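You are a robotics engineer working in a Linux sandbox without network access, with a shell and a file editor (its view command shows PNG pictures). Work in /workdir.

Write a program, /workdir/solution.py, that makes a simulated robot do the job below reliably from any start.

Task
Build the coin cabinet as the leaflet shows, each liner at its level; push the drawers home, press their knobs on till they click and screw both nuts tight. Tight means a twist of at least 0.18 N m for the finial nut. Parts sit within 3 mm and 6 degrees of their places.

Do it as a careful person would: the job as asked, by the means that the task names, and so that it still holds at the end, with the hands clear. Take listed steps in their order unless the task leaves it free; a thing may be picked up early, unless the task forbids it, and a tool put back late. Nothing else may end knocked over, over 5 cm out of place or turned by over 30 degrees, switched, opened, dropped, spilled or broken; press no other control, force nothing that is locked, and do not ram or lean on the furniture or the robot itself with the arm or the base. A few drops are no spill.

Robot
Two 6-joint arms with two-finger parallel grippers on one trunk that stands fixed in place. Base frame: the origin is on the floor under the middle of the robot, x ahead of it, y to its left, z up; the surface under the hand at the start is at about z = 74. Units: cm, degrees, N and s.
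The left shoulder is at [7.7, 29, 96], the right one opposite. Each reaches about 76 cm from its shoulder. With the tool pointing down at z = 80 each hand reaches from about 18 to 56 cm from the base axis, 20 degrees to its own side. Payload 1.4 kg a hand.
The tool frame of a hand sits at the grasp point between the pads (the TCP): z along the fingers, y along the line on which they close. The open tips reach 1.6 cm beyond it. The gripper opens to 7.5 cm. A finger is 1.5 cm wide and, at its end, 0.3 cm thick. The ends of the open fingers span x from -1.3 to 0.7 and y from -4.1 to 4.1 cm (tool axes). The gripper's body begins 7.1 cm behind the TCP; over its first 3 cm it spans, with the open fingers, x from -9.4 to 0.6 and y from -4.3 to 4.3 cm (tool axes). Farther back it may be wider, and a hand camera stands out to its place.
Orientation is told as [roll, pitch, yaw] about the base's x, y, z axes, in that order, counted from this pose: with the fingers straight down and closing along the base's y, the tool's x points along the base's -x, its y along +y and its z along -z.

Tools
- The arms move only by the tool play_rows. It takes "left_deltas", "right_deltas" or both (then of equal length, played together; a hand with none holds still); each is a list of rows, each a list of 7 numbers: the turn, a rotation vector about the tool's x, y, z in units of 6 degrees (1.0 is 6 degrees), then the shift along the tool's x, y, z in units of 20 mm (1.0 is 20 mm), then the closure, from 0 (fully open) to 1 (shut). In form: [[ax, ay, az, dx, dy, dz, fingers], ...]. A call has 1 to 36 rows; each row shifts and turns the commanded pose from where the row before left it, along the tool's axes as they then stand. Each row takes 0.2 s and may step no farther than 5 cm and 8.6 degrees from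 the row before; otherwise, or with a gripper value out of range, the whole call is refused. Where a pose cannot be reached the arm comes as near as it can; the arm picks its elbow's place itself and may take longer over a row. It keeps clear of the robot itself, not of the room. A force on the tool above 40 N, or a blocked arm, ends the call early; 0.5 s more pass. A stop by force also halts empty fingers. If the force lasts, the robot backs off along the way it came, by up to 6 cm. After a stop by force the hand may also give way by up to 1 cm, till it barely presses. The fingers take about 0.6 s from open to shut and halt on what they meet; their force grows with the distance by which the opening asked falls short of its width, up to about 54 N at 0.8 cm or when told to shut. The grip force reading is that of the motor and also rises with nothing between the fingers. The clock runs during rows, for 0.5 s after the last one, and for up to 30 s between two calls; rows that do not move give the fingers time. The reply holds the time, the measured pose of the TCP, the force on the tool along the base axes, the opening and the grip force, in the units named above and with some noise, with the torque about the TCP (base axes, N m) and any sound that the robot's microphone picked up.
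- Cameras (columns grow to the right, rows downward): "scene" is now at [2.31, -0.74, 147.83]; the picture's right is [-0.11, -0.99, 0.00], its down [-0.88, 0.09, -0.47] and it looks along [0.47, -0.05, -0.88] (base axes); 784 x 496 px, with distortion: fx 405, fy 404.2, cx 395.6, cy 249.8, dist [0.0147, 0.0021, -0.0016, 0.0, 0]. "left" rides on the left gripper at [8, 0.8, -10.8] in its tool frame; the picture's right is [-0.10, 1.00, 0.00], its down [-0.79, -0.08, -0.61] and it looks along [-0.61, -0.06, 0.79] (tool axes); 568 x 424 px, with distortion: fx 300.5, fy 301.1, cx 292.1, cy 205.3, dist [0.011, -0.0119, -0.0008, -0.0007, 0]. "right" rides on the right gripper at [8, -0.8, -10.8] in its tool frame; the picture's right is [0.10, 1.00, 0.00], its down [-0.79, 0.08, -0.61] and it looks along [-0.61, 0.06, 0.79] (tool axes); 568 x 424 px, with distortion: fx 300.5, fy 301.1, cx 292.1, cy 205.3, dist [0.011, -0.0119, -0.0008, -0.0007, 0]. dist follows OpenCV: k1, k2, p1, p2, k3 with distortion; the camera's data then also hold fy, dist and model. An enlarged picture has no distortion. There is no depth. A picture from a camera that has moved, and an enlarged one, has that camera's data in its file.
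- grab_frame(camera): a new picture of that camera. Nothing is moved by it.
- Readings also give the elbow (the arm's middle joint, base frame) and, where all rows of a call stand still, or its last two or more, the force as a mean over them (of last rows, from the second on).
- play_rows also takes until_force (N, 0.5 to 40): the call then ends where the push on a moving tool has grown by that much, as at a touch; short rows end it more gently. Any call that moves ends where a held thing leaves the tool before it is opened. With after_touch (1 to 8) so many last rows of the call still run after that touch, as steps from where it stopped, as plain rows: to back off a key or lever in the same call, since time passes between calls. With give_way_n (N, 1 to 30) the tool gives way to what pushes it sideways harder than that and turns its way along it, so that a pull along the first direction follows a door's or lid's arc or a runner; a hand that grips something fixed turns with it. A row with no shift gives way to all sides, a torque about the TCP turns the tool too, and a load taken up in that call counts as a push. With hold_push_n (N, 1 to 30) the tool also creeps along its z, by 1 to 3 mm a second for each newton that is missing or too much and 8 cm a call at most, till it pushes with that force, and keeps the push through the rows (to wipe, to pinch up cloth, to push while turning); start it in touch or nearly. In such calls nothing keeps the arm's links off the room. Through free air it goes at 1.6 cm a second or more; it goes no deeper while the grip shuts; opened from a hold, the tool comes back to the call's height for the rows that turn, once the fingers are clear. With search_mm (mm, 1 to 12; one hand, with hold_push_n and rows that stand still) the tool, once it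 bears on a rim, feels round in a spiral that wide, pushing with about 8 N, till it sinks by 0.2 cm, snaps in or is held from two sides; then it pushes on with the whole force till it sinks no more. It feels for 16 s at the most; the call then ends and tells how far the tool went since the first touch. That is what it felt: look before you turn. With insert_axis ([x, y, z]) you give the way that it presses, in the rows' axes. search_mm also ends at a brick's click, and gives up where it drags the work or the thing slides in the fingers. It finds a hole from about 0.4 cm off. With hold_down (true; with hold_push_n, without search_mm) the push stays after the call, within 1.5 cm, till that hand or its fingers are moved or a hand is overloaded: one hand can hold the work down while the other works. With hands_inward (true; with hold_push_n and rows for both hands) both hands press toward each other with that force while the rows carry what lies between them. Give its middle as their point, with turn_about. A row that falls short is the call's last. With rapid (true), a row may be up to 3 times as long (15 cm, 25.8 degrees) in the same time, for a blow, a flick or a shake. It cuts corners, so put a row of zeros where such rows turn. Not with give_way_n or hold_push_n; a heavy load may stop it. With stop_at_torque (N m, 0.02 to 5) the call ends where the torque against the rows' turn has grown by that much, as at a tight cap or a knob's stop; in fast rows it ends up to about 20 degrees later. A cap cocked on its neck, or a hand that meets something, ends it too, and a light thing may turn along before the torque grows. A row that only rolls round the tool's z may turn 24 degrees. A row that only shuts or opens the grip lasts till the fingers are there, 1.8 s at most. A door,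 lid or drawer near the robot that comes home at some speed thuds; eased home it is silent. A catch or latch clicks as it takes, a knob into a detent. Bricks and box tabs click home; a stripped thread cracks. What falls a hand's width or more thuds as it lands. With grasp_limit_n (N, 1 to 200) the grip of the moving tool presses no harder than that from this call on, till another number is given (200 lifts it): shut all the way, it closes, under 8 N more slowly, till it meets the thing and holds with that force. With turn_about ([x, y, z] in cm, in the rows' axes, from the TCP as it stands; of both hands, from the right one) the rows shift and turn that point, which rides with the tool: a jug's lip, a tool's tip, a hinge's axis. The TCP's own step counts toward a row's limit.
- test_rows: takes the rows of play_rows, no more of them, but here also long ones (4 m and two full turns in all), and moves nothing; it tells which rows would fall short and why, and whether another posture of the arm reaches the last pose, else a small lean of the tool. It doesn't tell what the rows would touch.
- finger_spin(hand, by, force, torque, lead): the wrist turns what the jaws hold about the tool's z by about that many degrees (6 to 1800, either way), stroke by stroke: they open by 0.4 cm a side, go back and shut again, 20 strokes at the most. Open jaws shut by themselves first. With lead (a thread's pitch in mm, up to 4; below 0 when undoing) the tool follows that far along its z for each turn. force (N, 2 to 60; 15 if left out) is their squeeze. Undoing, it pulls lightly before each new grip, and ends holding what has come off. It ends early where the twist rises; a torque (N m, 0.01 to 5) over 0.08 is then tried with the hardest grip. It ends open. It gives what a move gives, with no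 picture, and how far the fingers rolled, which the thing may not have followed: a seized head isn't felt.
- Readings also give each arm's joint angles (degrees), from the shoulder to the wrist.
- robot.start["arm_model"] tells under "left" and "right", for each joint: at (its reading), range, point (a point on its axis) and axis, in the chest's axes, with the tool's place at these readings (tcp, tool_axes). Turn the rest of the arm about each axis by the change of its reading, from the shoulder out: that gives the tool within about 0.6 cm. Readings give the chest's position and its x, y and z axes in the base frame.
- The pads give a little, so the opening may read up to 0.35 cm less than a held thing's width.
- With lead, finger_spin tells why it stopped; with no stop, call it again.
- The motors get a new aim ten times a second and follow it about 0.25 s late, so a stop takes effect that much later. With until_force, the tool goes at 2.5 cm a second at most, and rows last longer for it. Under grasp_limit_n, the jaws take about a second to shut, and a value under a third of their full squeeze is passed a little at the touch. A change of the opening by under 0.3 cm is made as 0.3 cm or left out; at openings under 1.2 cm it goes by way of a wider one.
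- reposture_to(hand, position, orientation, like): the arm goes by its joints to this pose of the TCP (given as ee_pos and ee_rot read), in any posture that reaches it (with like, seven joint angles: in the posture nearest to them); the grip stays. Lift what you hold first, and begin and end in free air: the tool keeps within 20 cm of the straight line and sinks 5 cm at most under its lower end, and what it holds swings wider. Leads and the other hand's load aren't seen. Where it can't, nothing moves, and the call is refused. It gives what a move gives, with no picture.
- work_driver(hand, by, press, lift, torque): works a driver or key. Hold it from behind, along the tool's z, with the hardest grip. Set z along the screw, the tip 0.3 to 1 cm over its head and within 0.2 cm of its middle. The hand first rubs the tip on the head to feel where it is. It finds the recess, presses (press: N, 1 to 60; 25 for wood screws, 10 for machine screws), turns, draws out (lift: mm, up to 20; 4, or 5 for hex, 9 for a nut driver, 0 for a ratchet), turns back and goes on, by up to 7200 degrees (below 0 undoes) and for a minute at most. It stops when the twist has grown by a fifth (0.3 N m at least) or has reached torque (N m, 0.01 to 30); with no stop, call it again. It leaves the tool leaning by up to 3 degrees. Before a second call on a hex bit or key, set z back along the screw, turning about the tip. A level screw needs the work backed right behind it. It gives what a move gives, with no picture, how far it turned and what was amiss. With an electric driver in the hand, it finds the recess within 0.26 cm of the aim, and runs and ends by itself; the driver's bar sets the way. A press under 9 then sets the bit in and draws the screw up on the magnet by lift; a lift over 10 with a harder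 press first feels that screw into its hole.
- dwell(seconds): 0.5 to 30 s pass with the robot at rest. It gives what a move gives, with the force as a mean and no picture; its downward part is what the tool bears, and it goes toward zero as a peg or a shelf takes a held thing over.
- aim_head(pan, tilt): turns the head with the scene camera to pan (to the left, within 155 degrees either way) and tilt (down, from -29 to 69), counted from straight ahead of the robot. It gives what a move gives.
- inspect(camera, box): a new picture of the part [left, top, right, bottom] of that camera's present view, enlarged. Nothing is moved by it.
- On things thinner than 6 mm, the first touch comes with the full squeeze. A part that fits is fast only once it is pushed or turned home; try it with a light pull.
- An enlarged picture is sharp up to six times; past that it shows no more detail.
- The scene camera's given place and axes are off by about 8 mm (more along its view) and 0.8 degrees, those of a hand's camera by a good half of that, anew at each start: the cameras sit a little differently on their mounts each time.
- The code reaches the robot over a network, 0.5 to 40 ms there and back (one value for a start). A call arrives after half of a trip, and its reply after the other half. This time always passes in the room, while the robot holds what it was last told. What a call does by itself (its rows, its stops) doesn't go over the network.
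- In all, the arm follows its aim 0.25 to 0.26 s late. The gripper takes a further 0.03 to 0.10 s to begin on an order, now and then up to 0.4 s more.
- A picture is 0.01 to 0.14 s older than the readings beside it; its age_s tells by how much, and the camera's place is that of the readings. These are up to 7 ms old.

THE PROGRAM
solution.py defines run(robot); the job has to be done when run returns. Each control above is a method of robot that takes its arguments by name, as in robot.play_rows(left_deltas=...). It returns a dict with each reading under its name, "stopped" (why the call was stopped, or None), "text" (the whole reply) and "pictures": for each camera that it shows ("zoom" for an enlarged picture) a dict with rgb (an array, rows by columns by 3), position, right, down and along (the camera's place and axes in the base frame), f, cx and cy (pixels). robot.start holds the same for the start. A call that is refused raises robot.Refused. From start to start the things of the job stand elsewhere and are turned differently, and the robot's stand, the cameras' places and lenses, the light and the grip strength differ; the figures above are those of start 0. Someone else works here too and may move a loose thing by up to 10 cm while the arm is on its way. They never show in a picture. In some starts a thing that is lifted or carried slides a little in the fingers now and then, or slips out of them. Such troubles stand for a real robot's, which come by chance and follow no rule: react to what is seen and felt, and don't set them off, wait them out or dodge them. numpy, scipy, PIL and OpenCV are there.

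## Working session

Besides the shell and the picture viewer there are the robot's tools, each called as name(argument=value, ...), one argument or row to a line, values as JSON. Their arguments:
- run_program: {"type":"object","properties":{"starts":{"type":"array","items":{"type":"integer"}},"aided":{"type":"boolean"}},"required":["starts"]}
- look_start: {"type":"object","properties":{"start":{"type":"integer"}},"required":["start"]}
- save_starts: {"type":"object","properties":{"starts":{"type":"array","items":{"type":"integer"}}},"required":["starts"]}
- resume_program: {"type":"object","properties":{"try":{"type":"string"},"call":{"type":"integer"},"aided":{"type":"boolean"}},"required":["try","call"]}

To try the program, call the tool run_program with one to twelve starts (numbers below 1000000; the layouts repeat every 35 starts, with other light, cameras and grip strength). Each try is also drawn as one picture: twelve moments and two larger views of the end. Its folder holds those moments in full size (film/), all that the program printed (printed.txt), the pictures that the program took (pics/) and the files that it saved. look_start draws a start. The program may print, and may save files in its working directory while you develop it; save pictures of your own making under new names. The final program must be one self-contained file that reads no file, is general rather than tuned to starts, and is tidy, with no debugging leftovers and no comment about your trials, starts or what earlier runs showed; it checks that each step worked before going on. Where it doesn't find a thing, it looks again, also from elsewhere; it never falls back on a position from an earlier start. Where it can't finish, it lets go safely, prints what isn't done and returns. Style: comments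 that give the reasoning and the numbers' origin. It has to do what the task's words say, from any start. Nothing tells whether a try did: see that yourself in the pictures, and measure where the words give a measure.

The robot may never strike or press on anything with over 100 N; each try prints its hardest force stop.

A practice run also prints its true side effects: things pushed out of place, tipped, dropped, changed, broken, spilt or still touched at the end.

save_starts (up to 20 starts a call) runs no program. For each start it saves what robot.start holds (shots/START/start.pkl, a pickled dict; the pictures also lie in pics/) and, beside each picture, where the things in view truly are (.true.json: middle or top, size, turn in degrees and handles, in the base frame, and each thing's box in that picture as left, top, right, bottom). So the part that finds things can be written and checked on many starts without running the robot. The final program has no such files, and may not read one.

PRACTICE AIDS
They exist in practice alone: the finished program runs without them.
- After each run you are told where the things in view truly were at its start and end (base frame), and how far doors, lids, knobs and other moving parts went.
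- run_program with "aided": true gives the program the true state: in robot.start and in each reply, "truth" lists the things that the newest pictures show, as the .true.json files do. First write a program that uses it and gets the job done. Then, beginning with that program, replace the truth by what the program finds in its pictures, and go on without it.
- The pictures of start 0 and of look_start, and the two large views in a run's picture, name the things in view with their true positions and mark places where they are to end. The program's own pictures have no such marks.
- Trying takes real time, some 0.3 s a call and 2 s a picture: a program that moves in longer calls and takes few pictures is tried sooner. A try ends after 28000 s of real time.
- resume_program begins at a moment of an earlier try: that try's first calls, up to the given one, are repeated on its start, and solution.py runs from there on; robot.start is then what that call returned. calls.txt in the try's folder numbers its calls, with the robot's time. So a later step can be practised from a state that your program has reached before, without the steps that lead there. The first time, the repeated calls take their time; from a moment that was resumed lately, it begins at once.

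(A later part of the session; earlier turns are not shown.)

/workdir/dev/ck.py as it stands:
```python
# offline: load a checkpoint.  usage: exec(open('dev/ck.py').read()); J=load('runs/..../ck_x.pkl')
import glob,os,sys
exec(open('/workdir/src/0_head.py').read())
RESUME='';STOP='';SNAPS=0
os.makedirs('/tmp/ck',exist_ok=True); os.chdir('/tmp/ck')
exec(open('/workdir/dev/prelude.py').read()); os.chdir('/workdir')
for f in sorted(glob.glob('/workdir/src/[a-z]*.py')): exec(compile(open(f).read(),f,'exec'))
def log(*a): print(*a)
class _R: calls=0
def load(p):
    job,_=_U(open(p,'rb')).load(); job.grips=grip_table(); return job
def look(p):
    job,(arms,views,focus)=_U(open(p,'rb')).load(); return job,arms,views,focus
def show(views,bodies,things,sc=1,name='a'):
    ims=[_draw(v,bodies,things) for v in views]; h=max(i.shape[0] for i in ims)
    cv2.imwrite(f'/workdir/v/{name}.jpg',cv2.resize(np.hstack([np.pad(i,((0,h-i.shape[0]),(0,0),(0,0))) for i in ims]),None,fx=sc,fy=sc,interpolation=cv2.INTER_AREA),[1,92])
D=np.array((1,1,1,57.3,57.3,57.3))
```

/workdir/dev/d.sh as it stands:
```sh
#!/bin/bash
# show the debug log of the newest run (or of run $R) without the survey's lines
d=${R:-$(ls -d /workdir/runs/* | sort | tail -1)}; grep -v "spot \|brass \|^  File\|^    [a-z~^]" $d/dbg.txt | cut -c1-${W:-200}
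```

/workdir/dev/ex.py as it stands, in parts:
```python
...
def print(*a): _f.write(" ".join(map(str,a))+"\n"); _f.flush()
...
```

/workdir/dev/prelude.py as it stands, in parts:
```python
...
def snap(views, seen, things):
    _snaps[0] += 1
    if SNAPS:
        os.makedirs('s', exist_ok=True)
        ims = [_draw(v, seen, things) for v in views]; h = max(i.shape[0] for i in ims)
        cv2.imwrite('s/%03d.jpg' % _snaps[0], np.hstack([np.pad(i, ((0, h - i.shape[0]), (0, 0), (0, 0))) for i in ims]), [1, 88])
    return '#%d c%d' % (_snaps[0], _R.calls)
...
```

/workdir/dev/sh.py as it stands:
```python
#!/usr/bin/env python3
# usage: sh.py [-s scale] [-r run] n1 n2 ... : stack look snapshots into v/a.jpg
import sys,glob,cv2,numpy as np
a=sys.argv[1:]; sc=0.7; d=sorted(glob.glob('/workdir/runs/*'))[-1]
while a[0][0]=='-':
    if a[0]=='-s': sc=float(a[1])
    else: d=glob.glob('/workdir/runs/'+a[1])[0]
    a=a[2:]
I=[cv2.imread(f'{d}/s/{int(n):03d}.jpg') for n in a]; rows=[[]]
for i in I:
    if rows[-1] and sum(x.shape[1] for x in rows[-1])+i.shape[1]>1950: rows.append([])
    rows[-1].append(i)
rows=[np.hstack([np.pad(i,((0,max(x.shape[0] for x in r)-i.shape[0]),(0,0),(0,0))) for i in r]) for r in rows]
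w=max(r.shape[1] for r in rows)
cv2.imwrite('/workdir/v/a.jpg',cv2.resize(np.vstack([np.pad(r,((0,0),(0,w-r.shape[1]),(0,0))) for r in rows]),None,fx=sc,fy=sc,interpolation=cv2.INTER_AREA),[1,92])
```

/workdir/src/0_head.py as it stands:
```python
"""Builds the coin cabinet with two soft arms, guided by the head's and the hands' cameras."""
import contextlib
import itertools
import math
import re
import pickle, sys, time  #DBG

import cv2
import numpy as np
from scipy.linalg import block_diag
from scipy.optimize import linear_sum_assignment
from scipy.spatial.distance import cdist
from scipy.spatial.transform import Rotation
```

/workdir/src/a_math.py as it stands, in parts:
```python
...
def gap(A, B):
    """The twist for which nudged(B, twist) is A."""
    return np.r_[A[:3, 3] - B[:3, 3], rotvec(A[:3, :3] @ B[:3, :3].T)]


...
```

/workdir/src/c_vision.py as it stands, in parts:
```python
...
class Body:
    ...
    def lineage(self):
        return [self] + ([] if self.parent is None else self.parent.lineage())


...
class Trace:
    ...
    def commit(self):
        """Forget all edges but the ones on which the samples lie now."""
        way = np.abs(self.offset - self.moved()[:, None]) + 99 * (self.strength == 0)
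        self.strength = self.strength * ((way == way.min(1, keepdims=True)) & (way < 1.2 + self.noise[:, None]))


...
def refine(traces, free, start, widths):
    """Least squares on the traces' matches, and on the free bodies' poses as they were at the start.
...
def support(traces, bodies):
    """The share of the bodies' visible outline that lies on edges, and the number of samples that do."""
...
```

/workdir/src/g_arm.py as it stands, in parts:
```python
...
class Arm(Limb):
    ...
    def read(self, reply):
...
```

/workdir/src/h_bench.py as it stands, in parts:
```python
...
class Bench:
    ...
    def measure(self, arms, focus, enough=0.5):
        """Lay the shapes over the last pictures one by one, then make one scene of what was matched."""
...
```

```bash
cd /workdir; W=170 dev/d.sh | grep -v "   step\|^travel\|^      [a-z]\|^ look\|watch"
```

```text
=== CHECKPOINT liner 2 call 465 real 218 t None
TAKE red liner right score -5.2 tcp [ 0.   -0.18  2.6 ] z [ 0.    0.5  -0.87] x [-0.    0.87  0.5 ] to [55.05 -1.21 74.  ] 0
 at grip, miss [ 0.04  0.04  0.01 -0.16  0.08 -0.2 ] opening 2.22
 closed 0.39 [ 0.02  0.04 -0.04 -0.09  0.14  0.05]
PUT red liner right [55.05 -1.21 74.  ] 0
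  line up: miss 0.51 [-0.17 -0.26  0.33 -0.85 -0.09  0.04]
 placed red liner off 0.32 [-0.27  0.12 -0.05  0.97 -0.24  0.16]
TAKE red liner left score -1.3 tcp [0.   0.62 2.49] z [ 0.   -0.71 -0.71] x [ 0.    0.71 -0.71] to [31.52 34.61 75.17] 180
 at grip, miss [ 0.05 -0.05 -0.06 -0.09  0.11 -0.08] opening 2.22
 closed 0.36 [ 0.09 -0.11 -0.02  0.09  0.33  0.11]
PUT red liner left [31.52 34.61 75.17] 0
  line up: miss 0.46 [-0.21 -0.08  0.23 -0.93 -0.13  1.96]
  line up: miss 0.23 [-0.11  0.15  0.03  0.31  1.07  0.24]
  fed in: off 0.12
 placed red liner off 0.31 [-0.15 -0.03  0.24  0.2   0.16 -0.  ]
=== CHECKPOINT drawer 2 call 533 real 277 t 595.9
TAKE drawer 2 left score -1.0 tcp [0.4  3.7  2.75] z [ 0.  0. -1.] x [-0.  1.  0.] to [33.99  1.23 79.22] -22
 at grip, miss [-0.05  0.01  0.03 -0.22 -0.14  0.  ] opening 2.59
 closed 0.7 [-0.05  0.01  0.05 -0.12 -0.14 -0.09]
PUT drawer 2 left [35.38  0.67 79.22] 1.5
  line up: miss 0.41 [-0.27  0.1   0.27  0.62  0.85  0.77]
  line up: miss 0.40 [-0.15 -0.12 -0.22 -1.14  0.45 -0.12]
  line up: miss 0.20 [ 0.06  0.05  0.14  0.91 -0.13 -0.02]
  fed in: off 1.27
  line up: miss 0.91 [-0.03  0.32 -0.11  1.62  4.09 -0.18]
  line up: miss 0.29 [-0.15 -0.21 -0.42 -1.36 -2.49  0.14]
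  fed in: off 0.54
 placed drawer 2 off 0.36 [-0.1   0.14 -0.33  1.42  0.59  0.28]
=== CHECKPOINT push 2 call 628 real 369 t 685.3
push home 1.6043540483269538
GRIP right -0.3566253584543895 [-1.36 -0.    1.06] z [ 0.5   0.   -0.87] x [0.87 0.   0.5 ]
 pushed [ 0.23 -0.08  0.04  0.03 -0.09  0.22] [ 0.7  3.6 -0.9]
push home -0.019709755417522956
=== CHECKPOINT liner 3 call 643 real 387 t 708.9
TAKE blue liner right score -3.6 tcp [0.   0.18 2.6 ] z [ 0.   -0.5  -0.87] x [ 0.    0.87 -0.5 ] to [30.91 18.62 74.8 ] 180
 at grip, miss [-0.03 -0.03 -0.02  0.21  0.14 -0.04] opening 2.22
 closed 0.39 [-0.07 -0.01 -0.01  0.1   0.41  0.21]
PUT blue liner right [30.91 18.62 74.8 ] 0
  line up: miss 0.67 [-0.49  0.16  0.35 -0.37 -0.63  0.18]
 placed blue liner off 0.35 [-0.12 -0.32  0.02 -0.53 -0.22 -0.06]
TAKE blue liner left score -0.1 tcp [0.   0.   2.45] z [ 0.  0. -1.] x [-0.  1.  0.] to [43.74 19.22 75.14] -2
 at grip, miss [-0.    0.01  0.08 -0.24 -0.28 -0.42] opening 2.22
 closed 0.39 [ 0.02  0.05  0.04 -0.25 -0.18 -0.33]
PUT blue liner left [43.68 19.32 75.16] 0
  line up: miss 0.74 [ 0.02 -0.19  0.68  0.21  0.15  0.43]
  line up: miss 0.17 [ 0.11  0.08 -0.04  0.15 -0.53  0.09]
  fed in: off 0.25
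 placed blue liner off 0.36 [ 0.02  0.04  0.29 -0.29 -0.44  0.3 ]
=== CHECKPOINT drawer 3 call 719 real 452 t 797.6
TAKE drawer 3 left score -0.3 tcp [0.4  0.07 2.79] z [ 0.   -0.26 -0.97] x [ 0.    0.97 -0.26] to [33.68  1.34 82.03] -23
 at grip, miss [-0.06  0.03 -0.04  0.04  0.39  0.31] opening 2.59
 closed 0.76 [-0.07 -0.05 -0.09  0.04  0.3   0.24]
PUT drawer 3 left [35.11  0.68 82.02] 1.5
  line up: miss 1.00 [-0.9   0.11 -0.14 -0.23  0.66 -0.46]
  line up: miss 0.11 [ 0.05 -0.08  0.02 -0.06 -0.    0.31]
  fed in: off 0.44
 placed drawer 3 off 0.35 [ 0.13  0.12 -0.54 -0.26  1.17 -0.58]
=== CHECKPOINT push 3 call 767 real 499 t 850.8
push home 1.366548112665015
GRIP right -0.35384349578828916 [-1.36 -0.    1.06] z [ 0.5   0.   -0.87] x [0.87 0.   0.5 ]
 pushed [ 0.07 -0.07  0.09 -0.14  0.3   0.03] [-1.2 -2.6 -0.7]
push home 0.07612432090074606
=== CHECKPOINT liner 4 call 783 real 513 t 873.8
TAKE orange liner right score -3.7 tcp [ 0.   -0.18  2.6 ] z [ 0.    0.5  -0.87] x [ 0.   -0.87 -0.5 ] to [30.91 18.62 74.8 ] 0
 at grip, miss [ 0.03 -0.03  0.02 -0.16  0.23  0.09] opening 2.22
 closed 0.39 [ 0.08 -0.03  0.09 -0.05 -0.1   0.19]
PUT orange liner right [30.91 18.62 74.8 ] 0
  line up: miss 0.66 [ 0.08 -0.33  0.47 -0.43 -0.35 -1.02]
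 placed orange liner off 0.43 [0.12 0.36 0.03 0.52 0.04 0.52]
TAKE orange liner left score -0.1 tcp [0.   0.   2.45] z [ 0.  0. -1.] x [-0.  1.  0.] to [44.39 34.4  75.27] 178
 at grip, miss [ 0.02  0.    0.06 -0.09  0.13 -0.14] opening 2.22
 closed 0.39 [ 0.02 -0.09  0.02 -0.18 -0.07 -0.24]
PUT orange liner left [44.39 34.4  75.27] 0
  line up: miss 0.39 [ 0.31  0.01  0.19 -0.55 -0.34 -0.31]
  line up: miss 0.10 [ 0.04  0.03 -0.04 -0.41  0.18  0.11]
  fed in: off 0.60
  line up: miss 0.74 [ 0.08  0.1  -0.44 -2.83  0.42 -0.54]
  line up: miss 0.81 [-0.02  0.04  0.49  3.08 -0.49  0.73]
  line up: miss 0.57 [ 0.16  0.   -0.31 -2.4   0.17 -0.44]
  line up: miss 0.79 [ 0.15  0.07  0.48  2.75 -0.69  1.  ]
  fed in: off 0.27
 placed orange liner off 0.14 [ 0.06 -0.    0.08  0.27 -0.25 -0.05]
=== CHECKPOINT drawer 4 call 898 real 603 t 985.7
TAKE drawer 4 left score -0.4 tcp [0.4  0.07 2.79] z [ 0.   -0.26 -0.97] x [ 0.    0.97 -0.26] to [34.09  1.3  84.84] -22
 at grip, miss [-0.07 -0.04 -0.05  0.01 -0.1   0.12] opening 2.59
 closed 0.76 [-0.07 -0.03 -0.03  0.   -0.1   0.32]
PUT drawer 4 left [35.54  0.6  84.84] 1.5
  line up: miss 0.88 [-0.74  0.22  0.23  1.17  0.23  0.82]
  line up: miss 0.28 [-0.02 -0.13 -0.19 -0.86  0.02 -0.15]
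  fed in: off 0.50
 placed drawer 4 off 0.42 [ 0.36  0.04 -0.62 -1.11 -0.99  0.16]
=== CHECKPOINT push 4 call 950 real 658 t 1045.0
push home 1.145091934540602
GRIP right -0.33306263468008196 [-1.59 -0.    0.67] z [ 0.71  0.   -0.71] x [0.71 0.   0.71]
 pushed [ 0.14 -0.03  0.   -0.07 -0.03 -0.08] [-1.6 -3.6  0.3]
push home 0.058785927236641555
=== CHECKPOINT end call 966 real 677 t 1069.5
```

View /workdir/runs/026_start0/film.png

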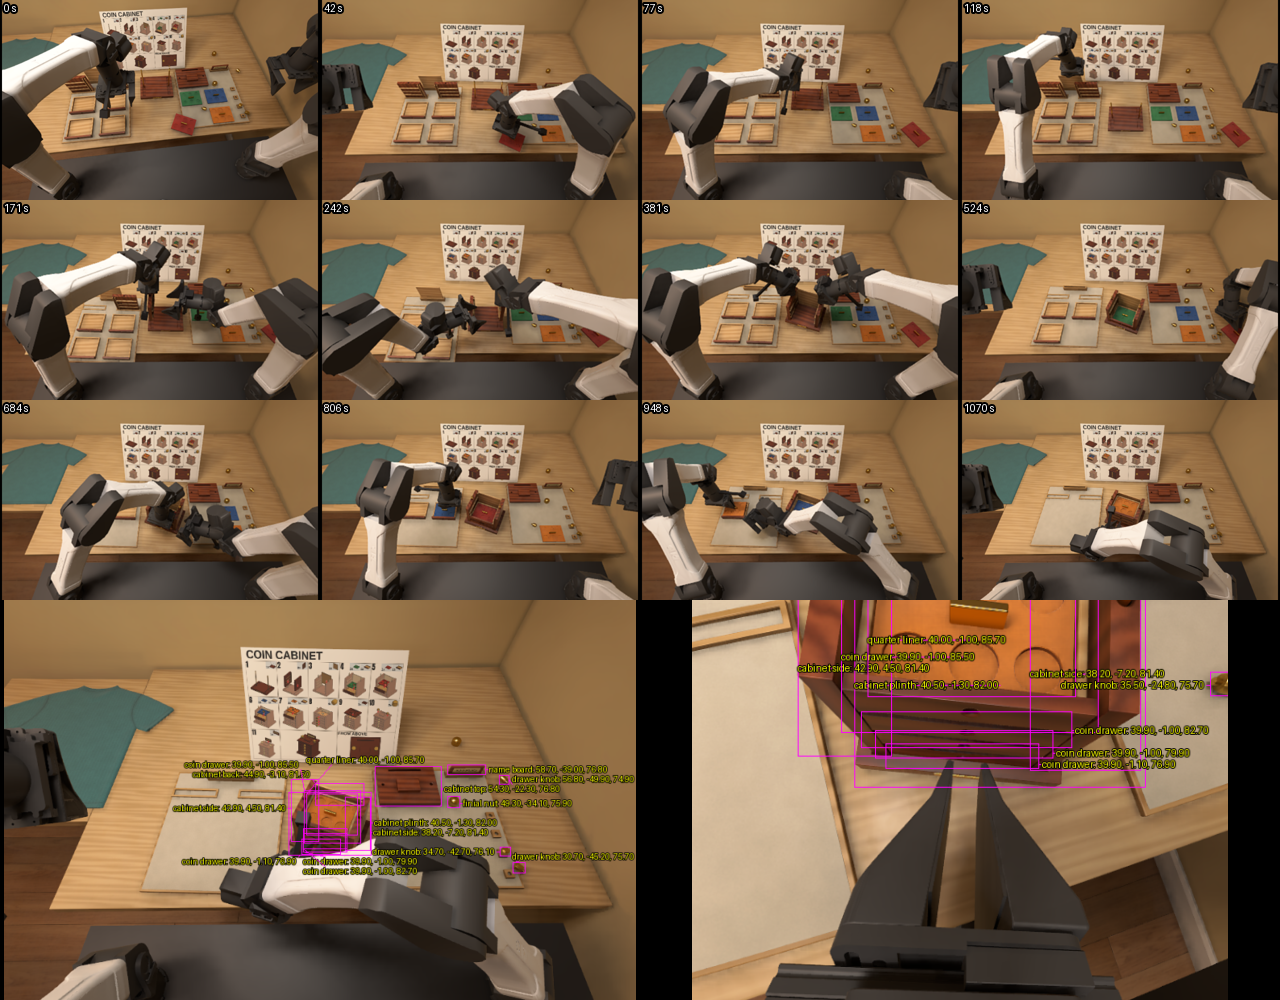

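```bash
cd /workdir; W=190 dev/d.sh | sed -n '/PUT orange liner left/,/CHECKPOINT drawer 4/p' | cut -c1-175 | head -90; cat shots/0/pics/*scene.true.json 2>/dev/null | head -c 700
```

```text
PUT orange liner left [44.39 34.4  75.27] 0
travel left 2 legs to [44.31 34.53 79.73] [ 13.  39.  96.  47.  -0. -77.] lag [-0.16 -0.23 -0.1   0.2  -0.06 -0.36]
 watch right from [-13.52 -24.71   3.  ] sine 0.77 [np.float64(0.72), np.float64(0.42)]
travel right 2 legs to [36.24 20.53 80.54] [ 59.  48.  97. -26.   2.  -2.] lag [-0.1   0.22 -0.62  0.24 -0.01 -0.29]
 look #39 c829 True left [ 0.15 -0.01  0.06 -0.21 -0.56 -0.36] right [ 0.02 -0.06 -0.12 -0.03  0.26 -0.12] 
      drawer 4 [-0.18  0.02 -0.   -0.01  0.    0.09] 0.96/267 0.90/242 0.98/322 
      orange liner [ 0.01 -0.    0.02 -0.15  0.16 -0.39] 0.94/353 0.87/94 0.98/427 | 90
  line up: miss 0.39 [ 0.31  0.01  0.19 -0.55 -0.34 -0.31]
 look #40 c834 True left [-0.02  0.01 -0.05  0.02  0.04  0.04] right [ 0.   -0.   -0.01  0.05  0.06 -0.03] 
      drawer 4 [-0.02  0.    0.   -0.   -0.    0.04] 0.98/267 0.89/218 0.97/318 
      orange liner [-0.01 -0.01  0.03 -0.16  0.07 -0.01] 0.92/344 0.85/177 0.99/433 | 92
  line up: miss 0.10 [ 0.04  0.03 -0.04 -0.41  0.18  0.11]
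   step 0.25 -> 1.67 astray 0.14 [ 0.13  0.01  0.   -0.01  0.1  -0.07] lag [-0.2 -0.4  0.6 -0.4  0.2 -0.3] F [-4.3 -0.3  0.9]
   step 0.25 -> 1.47 astray 0.04 [ 0.01 -0.03  0.   -0.11  0.1   0.03] lag [-0.2 -0.4  0.6 -0.6  0.3 -0.3] F [ 0.6 -0.2  1.1]
   step 0.25 -> 1.16 astray 0.04 [ 0.    0.03  0.   -0.1   0.11  0.04] lag [-0.3 -0.5  0.7 -0.6  0.3 -0.3] F [0.8 1.  1.2]
   step 0.17 -> 0.84 astray 0.04 [ 0.02 -0.03  0.    0.1   0.02 -0.05] lag [-0.1 -0.6  0.5 -0.2  0.2 -0.2] F [ 3.5  1.3 -2. ]
   step 0.17 -> 0.72 astray 0.09 [-0.08 -0.    0.    0.11 -0.16 -0.05] lag [-0.2 -0.3 -0.   0.1  0.2 -0.3] F [-1.1 -0.9 -0.1]
   step 0.17 -> 0.64 astray 0.05 [-0.03  0.02  0.    0.11 -0.16  0.05] lag [-0.2 -0.2  0.   0.   0.2 -0.3] F [-3.9 -1.9  1. ]
   step 0.17 -> 0.48 astray 0.06 [ 0.03  0.04  0.    0.21 -0.25  0.06] lag [-0.2 -0.1 -0.   0.2  0.1 -0.2] F [-2.4 -0.2  1. ]
   step 0.17 -> 0.32 astray 0.12 [0.04 0.09 0.   0.01 0.05 0.16] lag [-0.3 -0.4  0.4 -0.2  0.2 -0.2] F [ 2.6 -0.1  0.1]
   step 0.17 -> 0.24 astray 0.16 [ 0.    0.15  0.    0.11 -0.04  0.16] lag [-0.3 -0.1  0.2 -0.2  0.1 -0.3] F [ 0.6 -0.2  0.2]
   step 0.17 -> 0.04 astray 0.14 [ 0.02  0.13  0.    0.12 -0.14  0.17] lag [-0.3 -0.1  0.1  0.   0.1 -0.3] F [-0.6  0.1  0.5]
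   step 0.17 -> -0.06 astray 0.13 [ 0.02  0.12  0.    0.11 -0.04  0.17] lag [-0.3 -0.1  0.3 -0.3  0.1 -0.2] F [-0.2  0.2  4. ]
   step 0.17 -> -0.12 astray 0.09 [ 0.01  0.07  0.    0.01 -0.04  0.17] lag [-0.3  0.1  0.3 -0.5  0.2 -0.2] F [0.6 0.4 5.8]
   step 0.17 -> -0.14 astray 0.08 [ 0.01  0.06  0.    0.01 -0.04  0.17] lag [-0.3  0.3  0.4 -0.7  0.2 -0.2] F [ 0.3 -0.3  7.4]
 look #41 c850 True left [ 0.1   0.01  0.12 -0.03 -0.27 -0.08] right [ 0.02  0.    0.01  0.02 -0.03  0.04] 
      drawer 4 [ 0.04  0.02 -0.    0.01  0.01  0.04] 0.94/486 0.87/183 0.99/397 
      orange liner [ 0.14  0.05 -0.11 -1.36  4.81  0.49] 0.60/201 0.67/80 0.35/98 | 92
  fed in: off 0.60
 look #42 c855 True left [-0.03  0.02 -0.12  0.07  0.12  0.01] right [-0.02  0.    0.    0.09  0.07  0.04] 
      drawer 4 [-0.05  0.07  0.   -0.01 -0.01  0.21] 0.99/295 0.87/202 0.99/320 
      orange liner [-0.14 -0.1   0.34  1.   -1.99 -0.01] 0.50/188 0.79/158 0.64/250 | 92
  line up: miss 0.74 [ 0.08  0.1  -0.44 -2.83  0.42 -0.54]
 look #43 c861 True left [ 0.03  0.01  0.11 -0.06 -0.14  0.06] right [ 0.04 -0.04 -0.02 -0.12 -0.05 -0.06] 
      drawer 4 [ 0.05 -0.08 -0.    0.    0.   -0.06] 0.97/218 0.90/234 0.98/329 
      orange liner [ 0.01  0.07 -0.31  0.27 -3.22 -0.53] 0.96/361 0.87/189 0.98/422 | 93
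  line up: miss 0.81 [-0.02  0.04  0.49  3.08 -0.49  0.73]
 look #44 c866 True left [ 0.05  0.   -0.05  0.08 -0.07 -0.12] right [-0.04  0.03  0.01  0.12  0.08  0.11] 
      drawer 4 [-0.03  0.09  0.   -0.01 -0.01  0.04] 0.96/265 0.90/216 0.99/324 
      orange liner [-0.01 -0.07  0.26 -0.12  2.72  0.54] 0.57/213 0.64/131 0.68/300 | 92
  line up: miss 0.57 [ 0.16  0.   -0.31 -2.4   0.17 -0.44]
 look #45 c873 True left [ 0.02 -0.01  0.06 -0.07 -0.07  0.09] right [ 0.03 -0.02 -0.01 -0.11 -0.06 -0.05] 
      drawer 4 [-0.11 -0.07 -0.    0.01  0.   -0.01] 0.97/255 0.90/232 0.97/323 
      orange liner [ 0.01  0.07 -0.27  0.22 -2.77 -0.53] 0.94/353 0.83/184 0.98/424 | 93
  line up: miss 0.79 [ 0.15  0.07  0.48  2.75 -0.69  1.  ]
   step 0.25 -> 1.63 astray 0.08 [ 0.02  0.06  0.    0.11 -0.14  0.18] lag [-0.2 -0.2  0.1 -0.2 -0.3 -0.1] F [-1.8  0.1  0.3]
   step 0.25 -> 1.46 astray 0.05 [ 0.04 -0.    0.   -0.09 -0.15  0.17] lag [-0.2 -0.   0.1 -0.2 -0.2  0. ] F [ 2.   0.5 -0.2]
   step 0.25 -> 1.20 astray 0.04 [-0.02 -0.01  0.   -0.09 -0.14  0.18] lag [-0.3  0.1 -0.1  0.  -0.1  0.1] F [ 0.6 -0.1  0.6]
   step 0.25 -> 0.91 astray 0.09 [ 0.05 -0.06  0.   -0.08 -0.03 -0.12] lag [-0.2 -0.1  0.  -0.  -0.  -0. ] F [-0.5  0.4  0.8]
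   step 0.02 -> 0.92 astray 0.06 [ 0.05 -0.04  0.   -0.08 -0.03 -0.02] lag [-0.2 -0.1  0.1 -0.1  0.1  0. ] F [-1.2  0.4  1.3]
   step 0.17 -> 0.81 astray 0.10 [-0.08 -0.06  0.   -0.08 -0.02 -0.02] lag [-0.2  0.2 -0.2 -0.   0.1  0. ] F [1.2 0.5 0.8]
   step 0.17 -> 0.61 astray 0.16 [-0.15 -0.03  0.   -0.08 -0.02  0.08] lag [-0.3  0.3 -0.5  0.2  0.1  0. ] F [-0.2 -0.5  0.3]
   step 0.17 -> 0.50 astray 0.17 [-0.15 -0.05  0.   -0.09  0.08 -0.02] lag [-0.2  0.4 -0.5 -0.   0.1 -0. ] F [-3.1 -1.7  1. ]
   step 0.17 -> 0.25 astray 0.07 [-0.01 -0.07  0.   -0.09  0.09 -0.01] lag [-0.2  0.1 -0.2 -0.1  0.1  0.1] F [ 0.9  0.9 -0.1]
   step 0.17 -> 0.14 astray 0.04 [-0.03  0.02  0.   -0.08  0.1  -0.01] lag [-0.3  0.2 -0.2 -0.2  0.1 -0.1] F [-3.6 -1.   1.5]
   step 0.17 -> 0.10 astray 0.04 [-0.03  0.01  0.   -0.09  0.2  -0.01] lag [-0.3  0.3  0.  -0.5  0.1 -0. ] F [-3.9 -0.5  3.4]
   step 0.17 -> 0.02 astray 0.06 [-0.04 -0.03  0.   -0.19  0.2  -0.01] lag [-0.3  0.4  0.  -0.7  0.2 -0. ] F [-1.9 -1.6  6.6]
 look #46 c892 True left [ 0.1  -0.02  0.07  0.1  -0.21 -0.07] right [-0.01  0.01  0.01 -0.09 -0.06  0.08] 
      drawer 4 [ 0.01  0.   -0.    0.01  0.01 -0.25] 0.91/470 0.88/187 0.98/410 
      orange liner [-0.01  0.   -0.03  0.38 -1.32  0.08] 0.88/295 0.86/60 0.92/252 | 92
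  fed in: off 0.27
 look #47 c898 True left [-0.   -0.06 -0.11 -0.11 -0.02 -0.14] right [-0.01  0.01  0.    0.    0.02  0.01] 
      drawer 4 [ 0.01  0.02  0.    0.01 -0.    0.  ] 0.89/445 0.89/191 0.98/420 
      orange liner [ 0.01 -0.05 -0.12 -0.96  0.16 -0.24] 0.87/331 0.84/76 0.94/291 | 93
 placed orange liner off 0.14 [ 0.06 -0.    0.08  0.27 -0.25 -0.05]
=== CHECKPOINT drawer 4 call 898 real 603 t 985.7
{"time_s": 0.0, "things": [{"name": "cabinet plinth", "centre": [51.1, -2.7, 82.0], "size": [17.0, 13.2, 15.9], "yaw": -92.0, "tilt": 0, "foot_top_z": [74.0, 89.9], "box": [343, 169, 425, 247]}, {"name": "cabinet side", "centre": [52.9, 35.8, 80.8], "size": [1.9, 11.0, 12.0], "yaw": 179.0, "tilt": 0, "foot_top_z": [74.8, 86.8], "box": [154, 187, 229, 230]}, {"name": "cabinet side", "centre": [52.6, 17.8, 80.8], "size": [1.9, 11.0, 12.0], "yaw": 179.0, "tilt": 180, "foot_top_z": [74.8, 86.8], "box": [308, 207, 313, 219]}, {"name": "cabinet back", "centre": [58.2, 26.8, 80.5], "size": [11.5, 0.5, 11.5], "yaw": -91.0, "tilt": 0, "foot_top_z": [74.8, 86.3], "box": [202, 167, 243, 200]}, {"name":
```

```bash
cd /workdir; cat > dev/t1.py <<'E'
exec(open('/workdir/dev/ck.py').read())
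for n in (41,42,44):
    job,arms,views,focus=look(f'runs/026_start0/s/{n:03d}.pkl'); job.views=views
    t=time.time(); job.measure(arms,focus); print(time.time()-t)
E
python3 dev/t1.py; dev/sh.py -s 0.9 44
```

```text
 look #1 c0 True left [ 0.09  0.01  0.13  0.1  -0.24  0.03] right [ 0.02  0.01  0.02 -0.07 -0.06  0.07] 
      drawer 4 [ 0.04  0.03 -0.    0.01  0.01  0.09] 0.92/480 0.86/191 0.98/395 
      orange liner [ 0.02  0.03 -0.11 -0.22 -0.3   0.14] 0.91/304 0.69/42 0.92/259 | 91
0.6480867862701416
 look #2 c0 True left [-0.04  0.01 -0.12  0.06  0.13  0.01] right [-0.02  0.    0.01  0.09  0.07  0.05] 
      drawer 4 [-0.06  0.07  0.   -0.   -0.01  0.21] 0.96/294 0.83/192 0.98/319 
      orange liner [-0.15 -0.11  0.36  1.02 -1.81  0.1 ] 0.46/172 0.80/166 0.59/228 | 90
0.48615431785583496
 look #3 c0 True left [ 0.05  0.01 -0.06  0.09 -0.09 -0.16] right [-0.04  0.03  0.01  0.12  0.09  0.11] 
      drawer 4 [-0.03  0.09  0.   -0.   -0.01  0.06] 0.96/263 0.90/217 0.98/323 
      orange liner [-0.02 -0.07  0.26 -0.18  2.81  0.48] 0.51/192 0.67/135 0.67/293 | 91
0.49426960945129395
```

View /workdir/v/a.jpg

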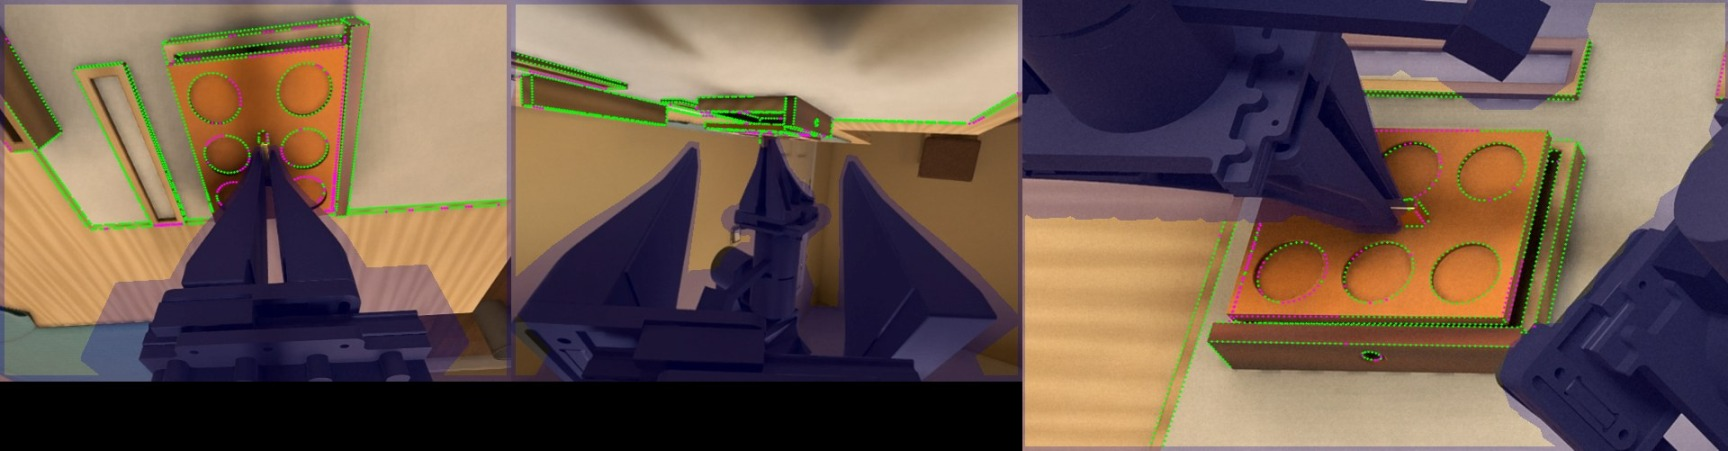

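```bash
cd /workdir; cat > dev/t1.py <<'E'
exec(open('/workdir/dev/ck.py').read())
_fit=fit
def fit(views,seen,free,things,searches=None):
    t=_fit(views,seen,free,things,searches if S else []); p=[b for b in seen if 'liner' in b.name][0]
    print('   view', '%.2f/%d'%support(t,[p]), gap(p.T,T0)*D); return t
for n in (42,44):
  for S in (1,0):
    job,arms,views,focus=look(f'runs/026_start0/s/{n:03d}.pkl'); job.views=views; T0=job.liners['orange'].T
    job.measure(arms,focus)
E
python3 dev/t1.py
```

```text
   view 0.89/335 [-0.12 -0.04  0.01  0.7  -4.89 -0.43]
   view 0.91/189 [-0.12 -0.05  0.55  1.16 -0.71 -0.73]
   view 0.96/375 [-0.14 -0.05  0.18  1.1  -5.36 -0.63]
 look #1 c0 True left [-0.04  0.01 -0.12  0.06  0.13  0.01] right [-0.02  0.    0.01  0.09  0.07  0.05] 
      drawer 4 [-0.06  0.07  0.   -0.   -0.01  0.21] 0.96/294 0.83/192 0.98/319 
      orange liner [-0.15 -0.11  0.36  1.02 -1.81  0.1 ] 0.46/172 0.80/166 0.59/228 | 90
   view 0.90/338 [-0.11 -0.04  0.01  0.68 -4.82 -0.42]
   view 0.79/171 [-0.17 -0.07  0.04 -0.53 -5.83 -0.77]
   view 0.98/395 [-0.07 -0.02 -0.02  0.58 -5.25 -0.76]
 look #2 c0 True left [-0.02 -0.03 -0.06 -0.03  0.05  0.01] right [ 0.01 -0.01 -0.01 -0.12 -0.11  0.  ] 
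      drawer 4 [-0.01  0.03  0.    0.    0.    0.19] 0.98/300 0.87/196 0.98/317 
      orange liner [-0.13 -0.03  0.04  0.09 -5.57 -0.67] 0.88/329 0.71/155 0.91/370 | 92
   view 0.85/317 [-0.01 -0.01  0.01  0.11  0.15  0.05]
   view 0.86/174 [ 0.08 -0.04  0.47  0.4   4.51  0.1 ]
   view 0.96/423 [ 0.02 -0.05  0.15  0.1   0.03  0.15]
 look #3 c0 True left [ 0.05  0.01 -0.06  0.09 -0.09 -0.16] right [-0.04  0.03  0.01  0.12  0.09  0.11] 
      drawer 4 [-0.03  0.09  0.   -0.   -0.01  0.06] 0.96/263 0.90/217 0.98/323 
      orange liner [-0.02 -0.07  0.26 -0.18  2.81  0.48] 0.51/192 0.67/135 0.67/293 | 91
   view 0.86/323 [-0.01 -0.01  0.01  0.13  0.03  0.01]
   view 0.80/171 [ 0.02 -0.03  0.04  0.21 -0.74 -0.03]
   view 0.96/422 [ 0.08 -0.02 -0.02 -0.02 -0.17  0.05]
 look #4 c0 True left [ 0.05 -0.05 -0.   -0.01 -0.1  -0.15] right [-0.02  0.02  0.   -0.03  0.01  0.06] 
      drawer 4 [-0.02  0.04  0.    0.    0.    0.05] 0.96/263 0.92/215 0.98/322 
      orange liner [-0.02 -0.01  0.02  0.2  -0.53 -0.11] 0.86/323 0.79/169 0.96/420 | 92
```

```bash
cd /workdir; dev/pa <<'E'
@@ h_
<<<<
        start, traces = [b.T for b in free], []
…        good = all(share > enough and count >= 12 for share, count in (support(traces, group) for group in groups))
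====
        start, tries = [b.T for b in free], []
        standing = [p for p in seen if p.lineage()[-1] not in tools]
        # A tray's own outline is faint, so what stands on it counts with it.
        groups = [seen] + [[p for p in seen if b in p.lineage()] if b in self.trays.values() else [b] for b in focus]
        # A search can take one edge of a thin part for the other, so it has to prove itself against none.
        for views, wide in ((self.views, True), (self.views, False), (self.views[::-1], True)):
            set_poses(free, start)
            traces = []
            for view in views:
                eye = view.camera.lineage()[-1]
                searches = [(standing, [eye])] + [([p for p in seen if b in p.lineage()], [
                    b] + [t for t in tools if t is not eye and t in b.lineage()]) for b in focus]
                for t in fit([view], seen, free, things, searches * wide):
                    t.commit()
                    traces.append(t)
            refine(traces, free, start, (40, 15, 6, 3, 2, 2))
            tries.append((np.array([support(traces, group) for group in groups]), traces, [b.T for b in free]))
            if tries[-1][0][:, 0].min() > 0.87:
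                break
        shares, traces, poses = max(tries, key=lambda entry: np.log(entry[0][:, 0] + 0.05).sum())
        set_poses(free, poses)
        refine(traces, free, start, (2,))
        good = bool(np.all(shares > (enough, 11)))
>>>>
<<<<
            for body, T in zip(free, start):
                body.T = T
====
            set_poses(free, start)
>>>>
<<<<
snap(self.views, seen, things), good,
====
snap(self.views, seen, things), good, [round(float(e[0][:, 0].mean()), 2) for e in tries],
>>>>
@@ c_
<<<<
def nudge_all(
====
def set_poses(bodies, poses):
    for body, T in zip(bodies, poses):
        body.T = T


def nudge_all(
>>>>
E
cat > dev/t1.py <<'E'
exec(open('/workdir/dev/ck.py').read())
for f in sorted(glob.glob(sys.argv[1]+'/s/*.pkl')):
    job,arms,views,focus=look(f); job.views=views
    job.measure(arms,focus)
E
python3 dev/t1.py runs/026_start0 | grep look | cut -d']' -f1 | tr '\n' ' '
```

```text
 look #1 c0 True [0.98  look #2 c0 True [0.93  look #3 c0 True [0.85, 0.92, 0.91  look #4 c0 True [0.87, 0.82, 0.89  look #5 c0 True [0.89, 0.75, 0.9  look #6 c0 True [0.92  look #7 c0 True [0.88, 0.79, 0.86  look #8 c0 True [0.79, 0.79, 0.79  look #9 c0 True [0.83, 0.85, 0.86  look #10 c0 True [0.89, 0.81, 0.88  look #11 c0 True [0.87, 0.87, 0.87  look #12 c0 True [0.87, 0.87, 0.84  look #13 c0 True [0.75, 0.79, 0.85  look #14 c0 True [0.8, 0.74, 0.74  look #15 c0 True [0.85, 0.84, 0.86  look #16 c0 True [0.85, 0.83, 0.87  look #17 c0 True [0.79, 0.79, 0.85  look #18 c0 True [0.82, 0.79, 0.83  look #19 c0 True [0.83, 0.83, 0.84  look #20 c0 True [0.95  look #21 c0 True [0.94  look #22 c0 True [0.92  look #23 c0 True [0.94  look #24 c0 True [0.89, 0.81, 0.92  look #25 c0 True [0.92  look #26 c0 True [0.84, 0.82, 0.8  look #27 c0 True [0.8, 0.81, 0.8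  look #28 c0 True [0.84, 0.74, 0.79  look #29 c0 True [0.8, 0.65, 0.78  look #30 c0 True [0.82, 0.8, 0.83  look #31 c0 True [0.85, 0.83, 0.85  look #32 c0 True [0.85, 0.83, 0.84  look #33 c0 True [0.86, 0.86, 0.85  look #34 c0 True [0.88, 0.89, 0.88  look #35 c0 True [0.94  look #36 c0 True [0.88  look #37 c0 True [0.91  look #38 c0 True [0.93  look #39 c0 True [0.93  look #40 c0 True [0.93  look #41 c0 True [0.91  look #42 c0 True [0.78, 0.9, 0.78  look #43 c0 True [0.93  look #44 c0 True [0.8, 0.92  look #45 c0 True [0.93  look #46 c0 True [0.75, 0.91  look #47 c0 True [0.91  look #48 c0 True [0.96  look #49 c0 True [0.87, 0.78, 0.88  look #50 c0 True [0.87, 0.86, 0.87  look #51 c0 True [0.88, 0.87, 0.87  look #52 c0 True [0.88, 0.82, 0.85  look #53 c0 True [0.82, 0.57, 0.71  look #54 c0 True [0.89, 0.84, 0.89 
```

```bash
cd /workdir; dev/pa <<'E'
@@ h_
<<<<
            refine(traces, free, start, (40, 15, 6, 3, 2, 2))
====
            refine(traces, free, start, (40, 15, 6, 3, 2, 2))
            traces = fit(views, seen, free, things, [], start)
>>>>
<<<<
        refine(traces, free, start, (2,))
====
        refine(traces, free, start, (0.8,))
>>>>
@@ c_
<<<<
def fit(views, seen, free, blockers, searches=None):
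====
def fit(views, seen, free, blockers, searches=None, start=None):
>>>>
<<<<
    start = [b.T for b in free]

====
    start = start or [b.T for b in free]

>>>>
<<<<
    searches lists pairs like (seen, free) for which a coarse search comes first. Returns the traces.
====
    searches lists pairs like (seen, free) for which a coarse search comes first. The free bodies' doubts
    are counted from start, or else from where they are. Returns the traces.
>>>>
E
time python3 dev/t1.py runs/026_start0 > v/o1.txt;  grep look v/o1.txt| cut -d']' -f1 | tr '\n' ' '; grep -A3 "look #\(3\|7\|8\|13\|14\|24\) " v/o1.txt | cut -c1-170
```

```text
 look #1 c0 True [0.98  look #2 c0 True [0.93  look #3 c0 True [0.92, 0.92, 0.9  look #4 c0 True [0.88, 0.88, 0.89  look #5 c0 True [0.9  look #6 c0 True [0.91  look #7 c0 True [0.87, 0.77, 0.82  look #8 c0 True [0.79, 0.8, 0.81  look #9 c0 True [0.8, 0.85, 0.81  look #10 c0 True [0.88, 0.85, 0.89  look #11 c0 True [0.86, 0.88, 0.89  look #12 c0 True [0.89, 0.85, 0.85  look #13 c0 True [0.81, 0.8, 0.86  look #14 c0 True [0.83, 0.77, 0.81  look #15 c0 True [0.88, 0.88, 0.88  look #16 c0 True [0.85, 0.84, 0.87  look #17 c0 True [0.79, 0.81, 0.85  look #18 c0 True [0.79, 0.8, 0.82  look #19 c0 True [0.83, 0.83, 0.83  look #20 c0 True [0.95  look #21 c0 True [0.94  look #22 c0 True [0.93  look #23 c0 True [0.94  look #24 c0 True [0.9, 0.88, 0.92  look #25 c0 True [0.89, 0.89  look #26 c0 True [0.84, 0.83, 0.84  look #27 c0 True [0.79, 0.81, 0.8  look #28 c0 True [0.83, 0.71, 0.77  look #29 c0 True [0.79, 0.76, 0.79  look #30 c0 True [0.79, 0.77, 0.79  look #31 c0 True [0.86, 0.84, 0.86  look #32 c0 True [0.84, 0.84, 0.84  look #33 c0 True [0.86, 0.86, 0.86  look #34 c0 True [0.86, 0.87, 0.86  look #35 c0 True [0.93  look #36 c0 True [0.89  look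 #37 c0 True [0.91  look #38 c0 True [0.92  look #39 c0 True [0.93  look #40 c0 True [0.92  look #41 c0 True [0.92  look #42 c0 True [0.82, 0.93  look #43 c0 True [0.93  look #44 c0 True [0.85, 0.91  look #45 c0 True [0.93  look #46 c0 True [0.84, 0.91  look #47 c0 True [0.91  look #48 c0 True [0.97  look #49 c0 True [0.9, 0.79, 0.87  look #50 c0 True [0.86, 0.87, 0.87  look #51 c0 True [0.83, 0.86, 0.83  look #52 c0 True [0.87, 0.85, 0.86  look #53 c0 True [0.82, 0.57, 0.77  look #54 c0 True [0.87, 0.83, 0.88  look #3 c0 True [0.92, 0.92, 0.9] right [-0.04  0.1  -0.11  0.2   0.01  0.12] 
      red liner [-0.03 -0.16 -0.34 -1.04 -0.34 -0.09] 1.00/305 0.98/131 | 74 77 96 98 98 44 83
 look #4 c0 True [0.88, 0.88, 0.89] left [-0.11  0.04 -0.28  0.12  0.33  0.07] 
      red liner [-0.01  0.01 -0.02 -0.9   0.21 -0.18] 0.91/299 0.99/154 | 90 69 97 99 46 83 91
--
 look #7 c0 True [0.87, 0.77, 0.82] left [ 0.03  0.02  0.1   0.27  0.02 -0.21] 
      drawer 2 [ 0.12  0.35 -0.   -0.01  0.   -0.2 ] 0.78/314 0.93/316 
      red liner [ 0.02  0.   -0.12 -0.09  1.42 -0.05] 0.81/197 0.99/79 | 94 93 100
 look #8 c0 True [0.79, 0.8, 0.81] left [ 0.02 -0.02 -0.11 -0.14 -0.19  0.16] 
      drawer 2 [-0.1  -0.17  0.   -0.01 -0.   -0.04] 0.71/292 0.80/254 
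      red liner [ 0.13  0.08 -0.08 -0.01 -0.07 -0.14] 0.83/218 0.92/80 | 94 85
 look #9 c0 True [0.8, 0.85, 0.81] left [ 0.07  0.02  0.05  0.02 -0.13  0.03] 
--
 look #13 c0 True [0.81, 0.8, 0.86] left [-0.06  0.03  0.03 -0.01  0.22 -0.19] right [ 0.01 -0.01  0.02 -0.01 -0.09  0.07] 
      plinth [ 0.05  0.02 -0.   -0.01 -0.    0.35] 0.97/220 0.89/171 0.94/380 
      left side [ 0.08  0.24 -0.02  0.14 -0.11  2.52] 0.78/103 0.86/18 0.00/0 
      right side [-0.01 -0.06  0.03 -0.14 -0.17 -0.48] 0.91/159 0.92/140 0.88/228 
--
 look #14 c0 True [0.83, 0.77, 0.81] left [-0.1   0.09 -0.15  0.17  0.15  0.31] right [-0.01  0.01  0.01  0.04  0.08  0.  ] 
      plinth [-0.06  0.01  0.    0.01 -0.    0.19] 1.00/119 0.91/171 0.96/216 
      left side [ 0.02  0.    0.01 -0.05  0.1  -1.37] 0.94/65 0.81/109 0.00/0 
      right side [ 0.01  0.05 -0.04  0.02  0.17 -0.15] 0.94/219 0.98/196 0.72/147 
--
 look #24 c0 True [0.9, 0.88, 0.92] left [-0.02  0.01 -0.06  0.01  0.08 -0.27] right [-0.04  0.15 -0.13  0.41  0.2   0.44] 
      drawer 3 [ 0.06  0.07 -0.   -0.    0.02 -0.14] 0.98/257 0.89/260 0.93/138 
      blue liner [ 0.09 -0.03 -0.06 -0.09  0.02 -0.29] 0.88/311 0.91/230 0.99/159 | 86 85 93 85 100 95 0
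 look #25 c0 True [0.89, 0.89] left [ 0.01 -0.01 -0.01  0.05 -0.04  0.03] right [-0.02 -0.   -0.01 -0.03  0.04  0.04] 
real	1m41.561s
user	2m43.943s
sys	0m0.667s
```

```bash
cd /workdir; python3 -c "
import cv2,numpy as np
I=[cv2.imread('s/%03d.jpg'%n) if 0 else None for n in (5,)]
" ; ls /workdir/s 2>/dev/null | head -3; grep -A2 "look #\(5\|6\|7\|8\) " runs/026_start0/dbg.txt | cut -c1-160; dev/sh.py -s 0.8 6 7 8
```

```text
 look #5 c505 True left [ 0.12 -0.18 -0.12 -0.59 -0.4   0.31] 
      drawer 2 [ 0.1   0.19  0.   -0.01 -0.01 -1.09] 0.83/214 0.89/231 
      red liner [-0.1  -0.02 -0.01  0.06 -0.19  0.07] 0.72/241 1.00/238 | 96 87 100
--
 look #6 c510 True left [-0.05 -0.01  0.01  0.03  0.14 -0.1 ] 
      drawer 2 [ 0.    0.01  0.   -0.01 -0.01 -0.14] 0.88/234 0.95/285 
      red liner [-0.02  0.02  0.04 -0.86  0.1   0.49] 0.86/284 1.00/245 | 98 86 100
--
 look #7 c528 True left [ 0.05  0.02  0.1   0.32 -0.06 -0.23] 
      drawer 2 [ 0.14  0.37 -0.   -0.02  0.   -0.21] 0.82/329 0.97/328 
      red liner [-0.01 -0.01 -0.06 -0.2   1.58 -0.06] 0.80/191 0.86/66 | 98 93 100
--
 look #8 c533 True left [ 0.02 -0.02 -0.04 -0.21 -0.06  0.05] 
      drawer 2 [-0.07  0.07 -0.    0.01  0.   -0.03] 0.62/255 0.96/283 
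      red liner [ 0.07 -0.48  0.08 -0.49  0.15 -0.1 ] 0.78/190 0.98/98 | 96 85
```

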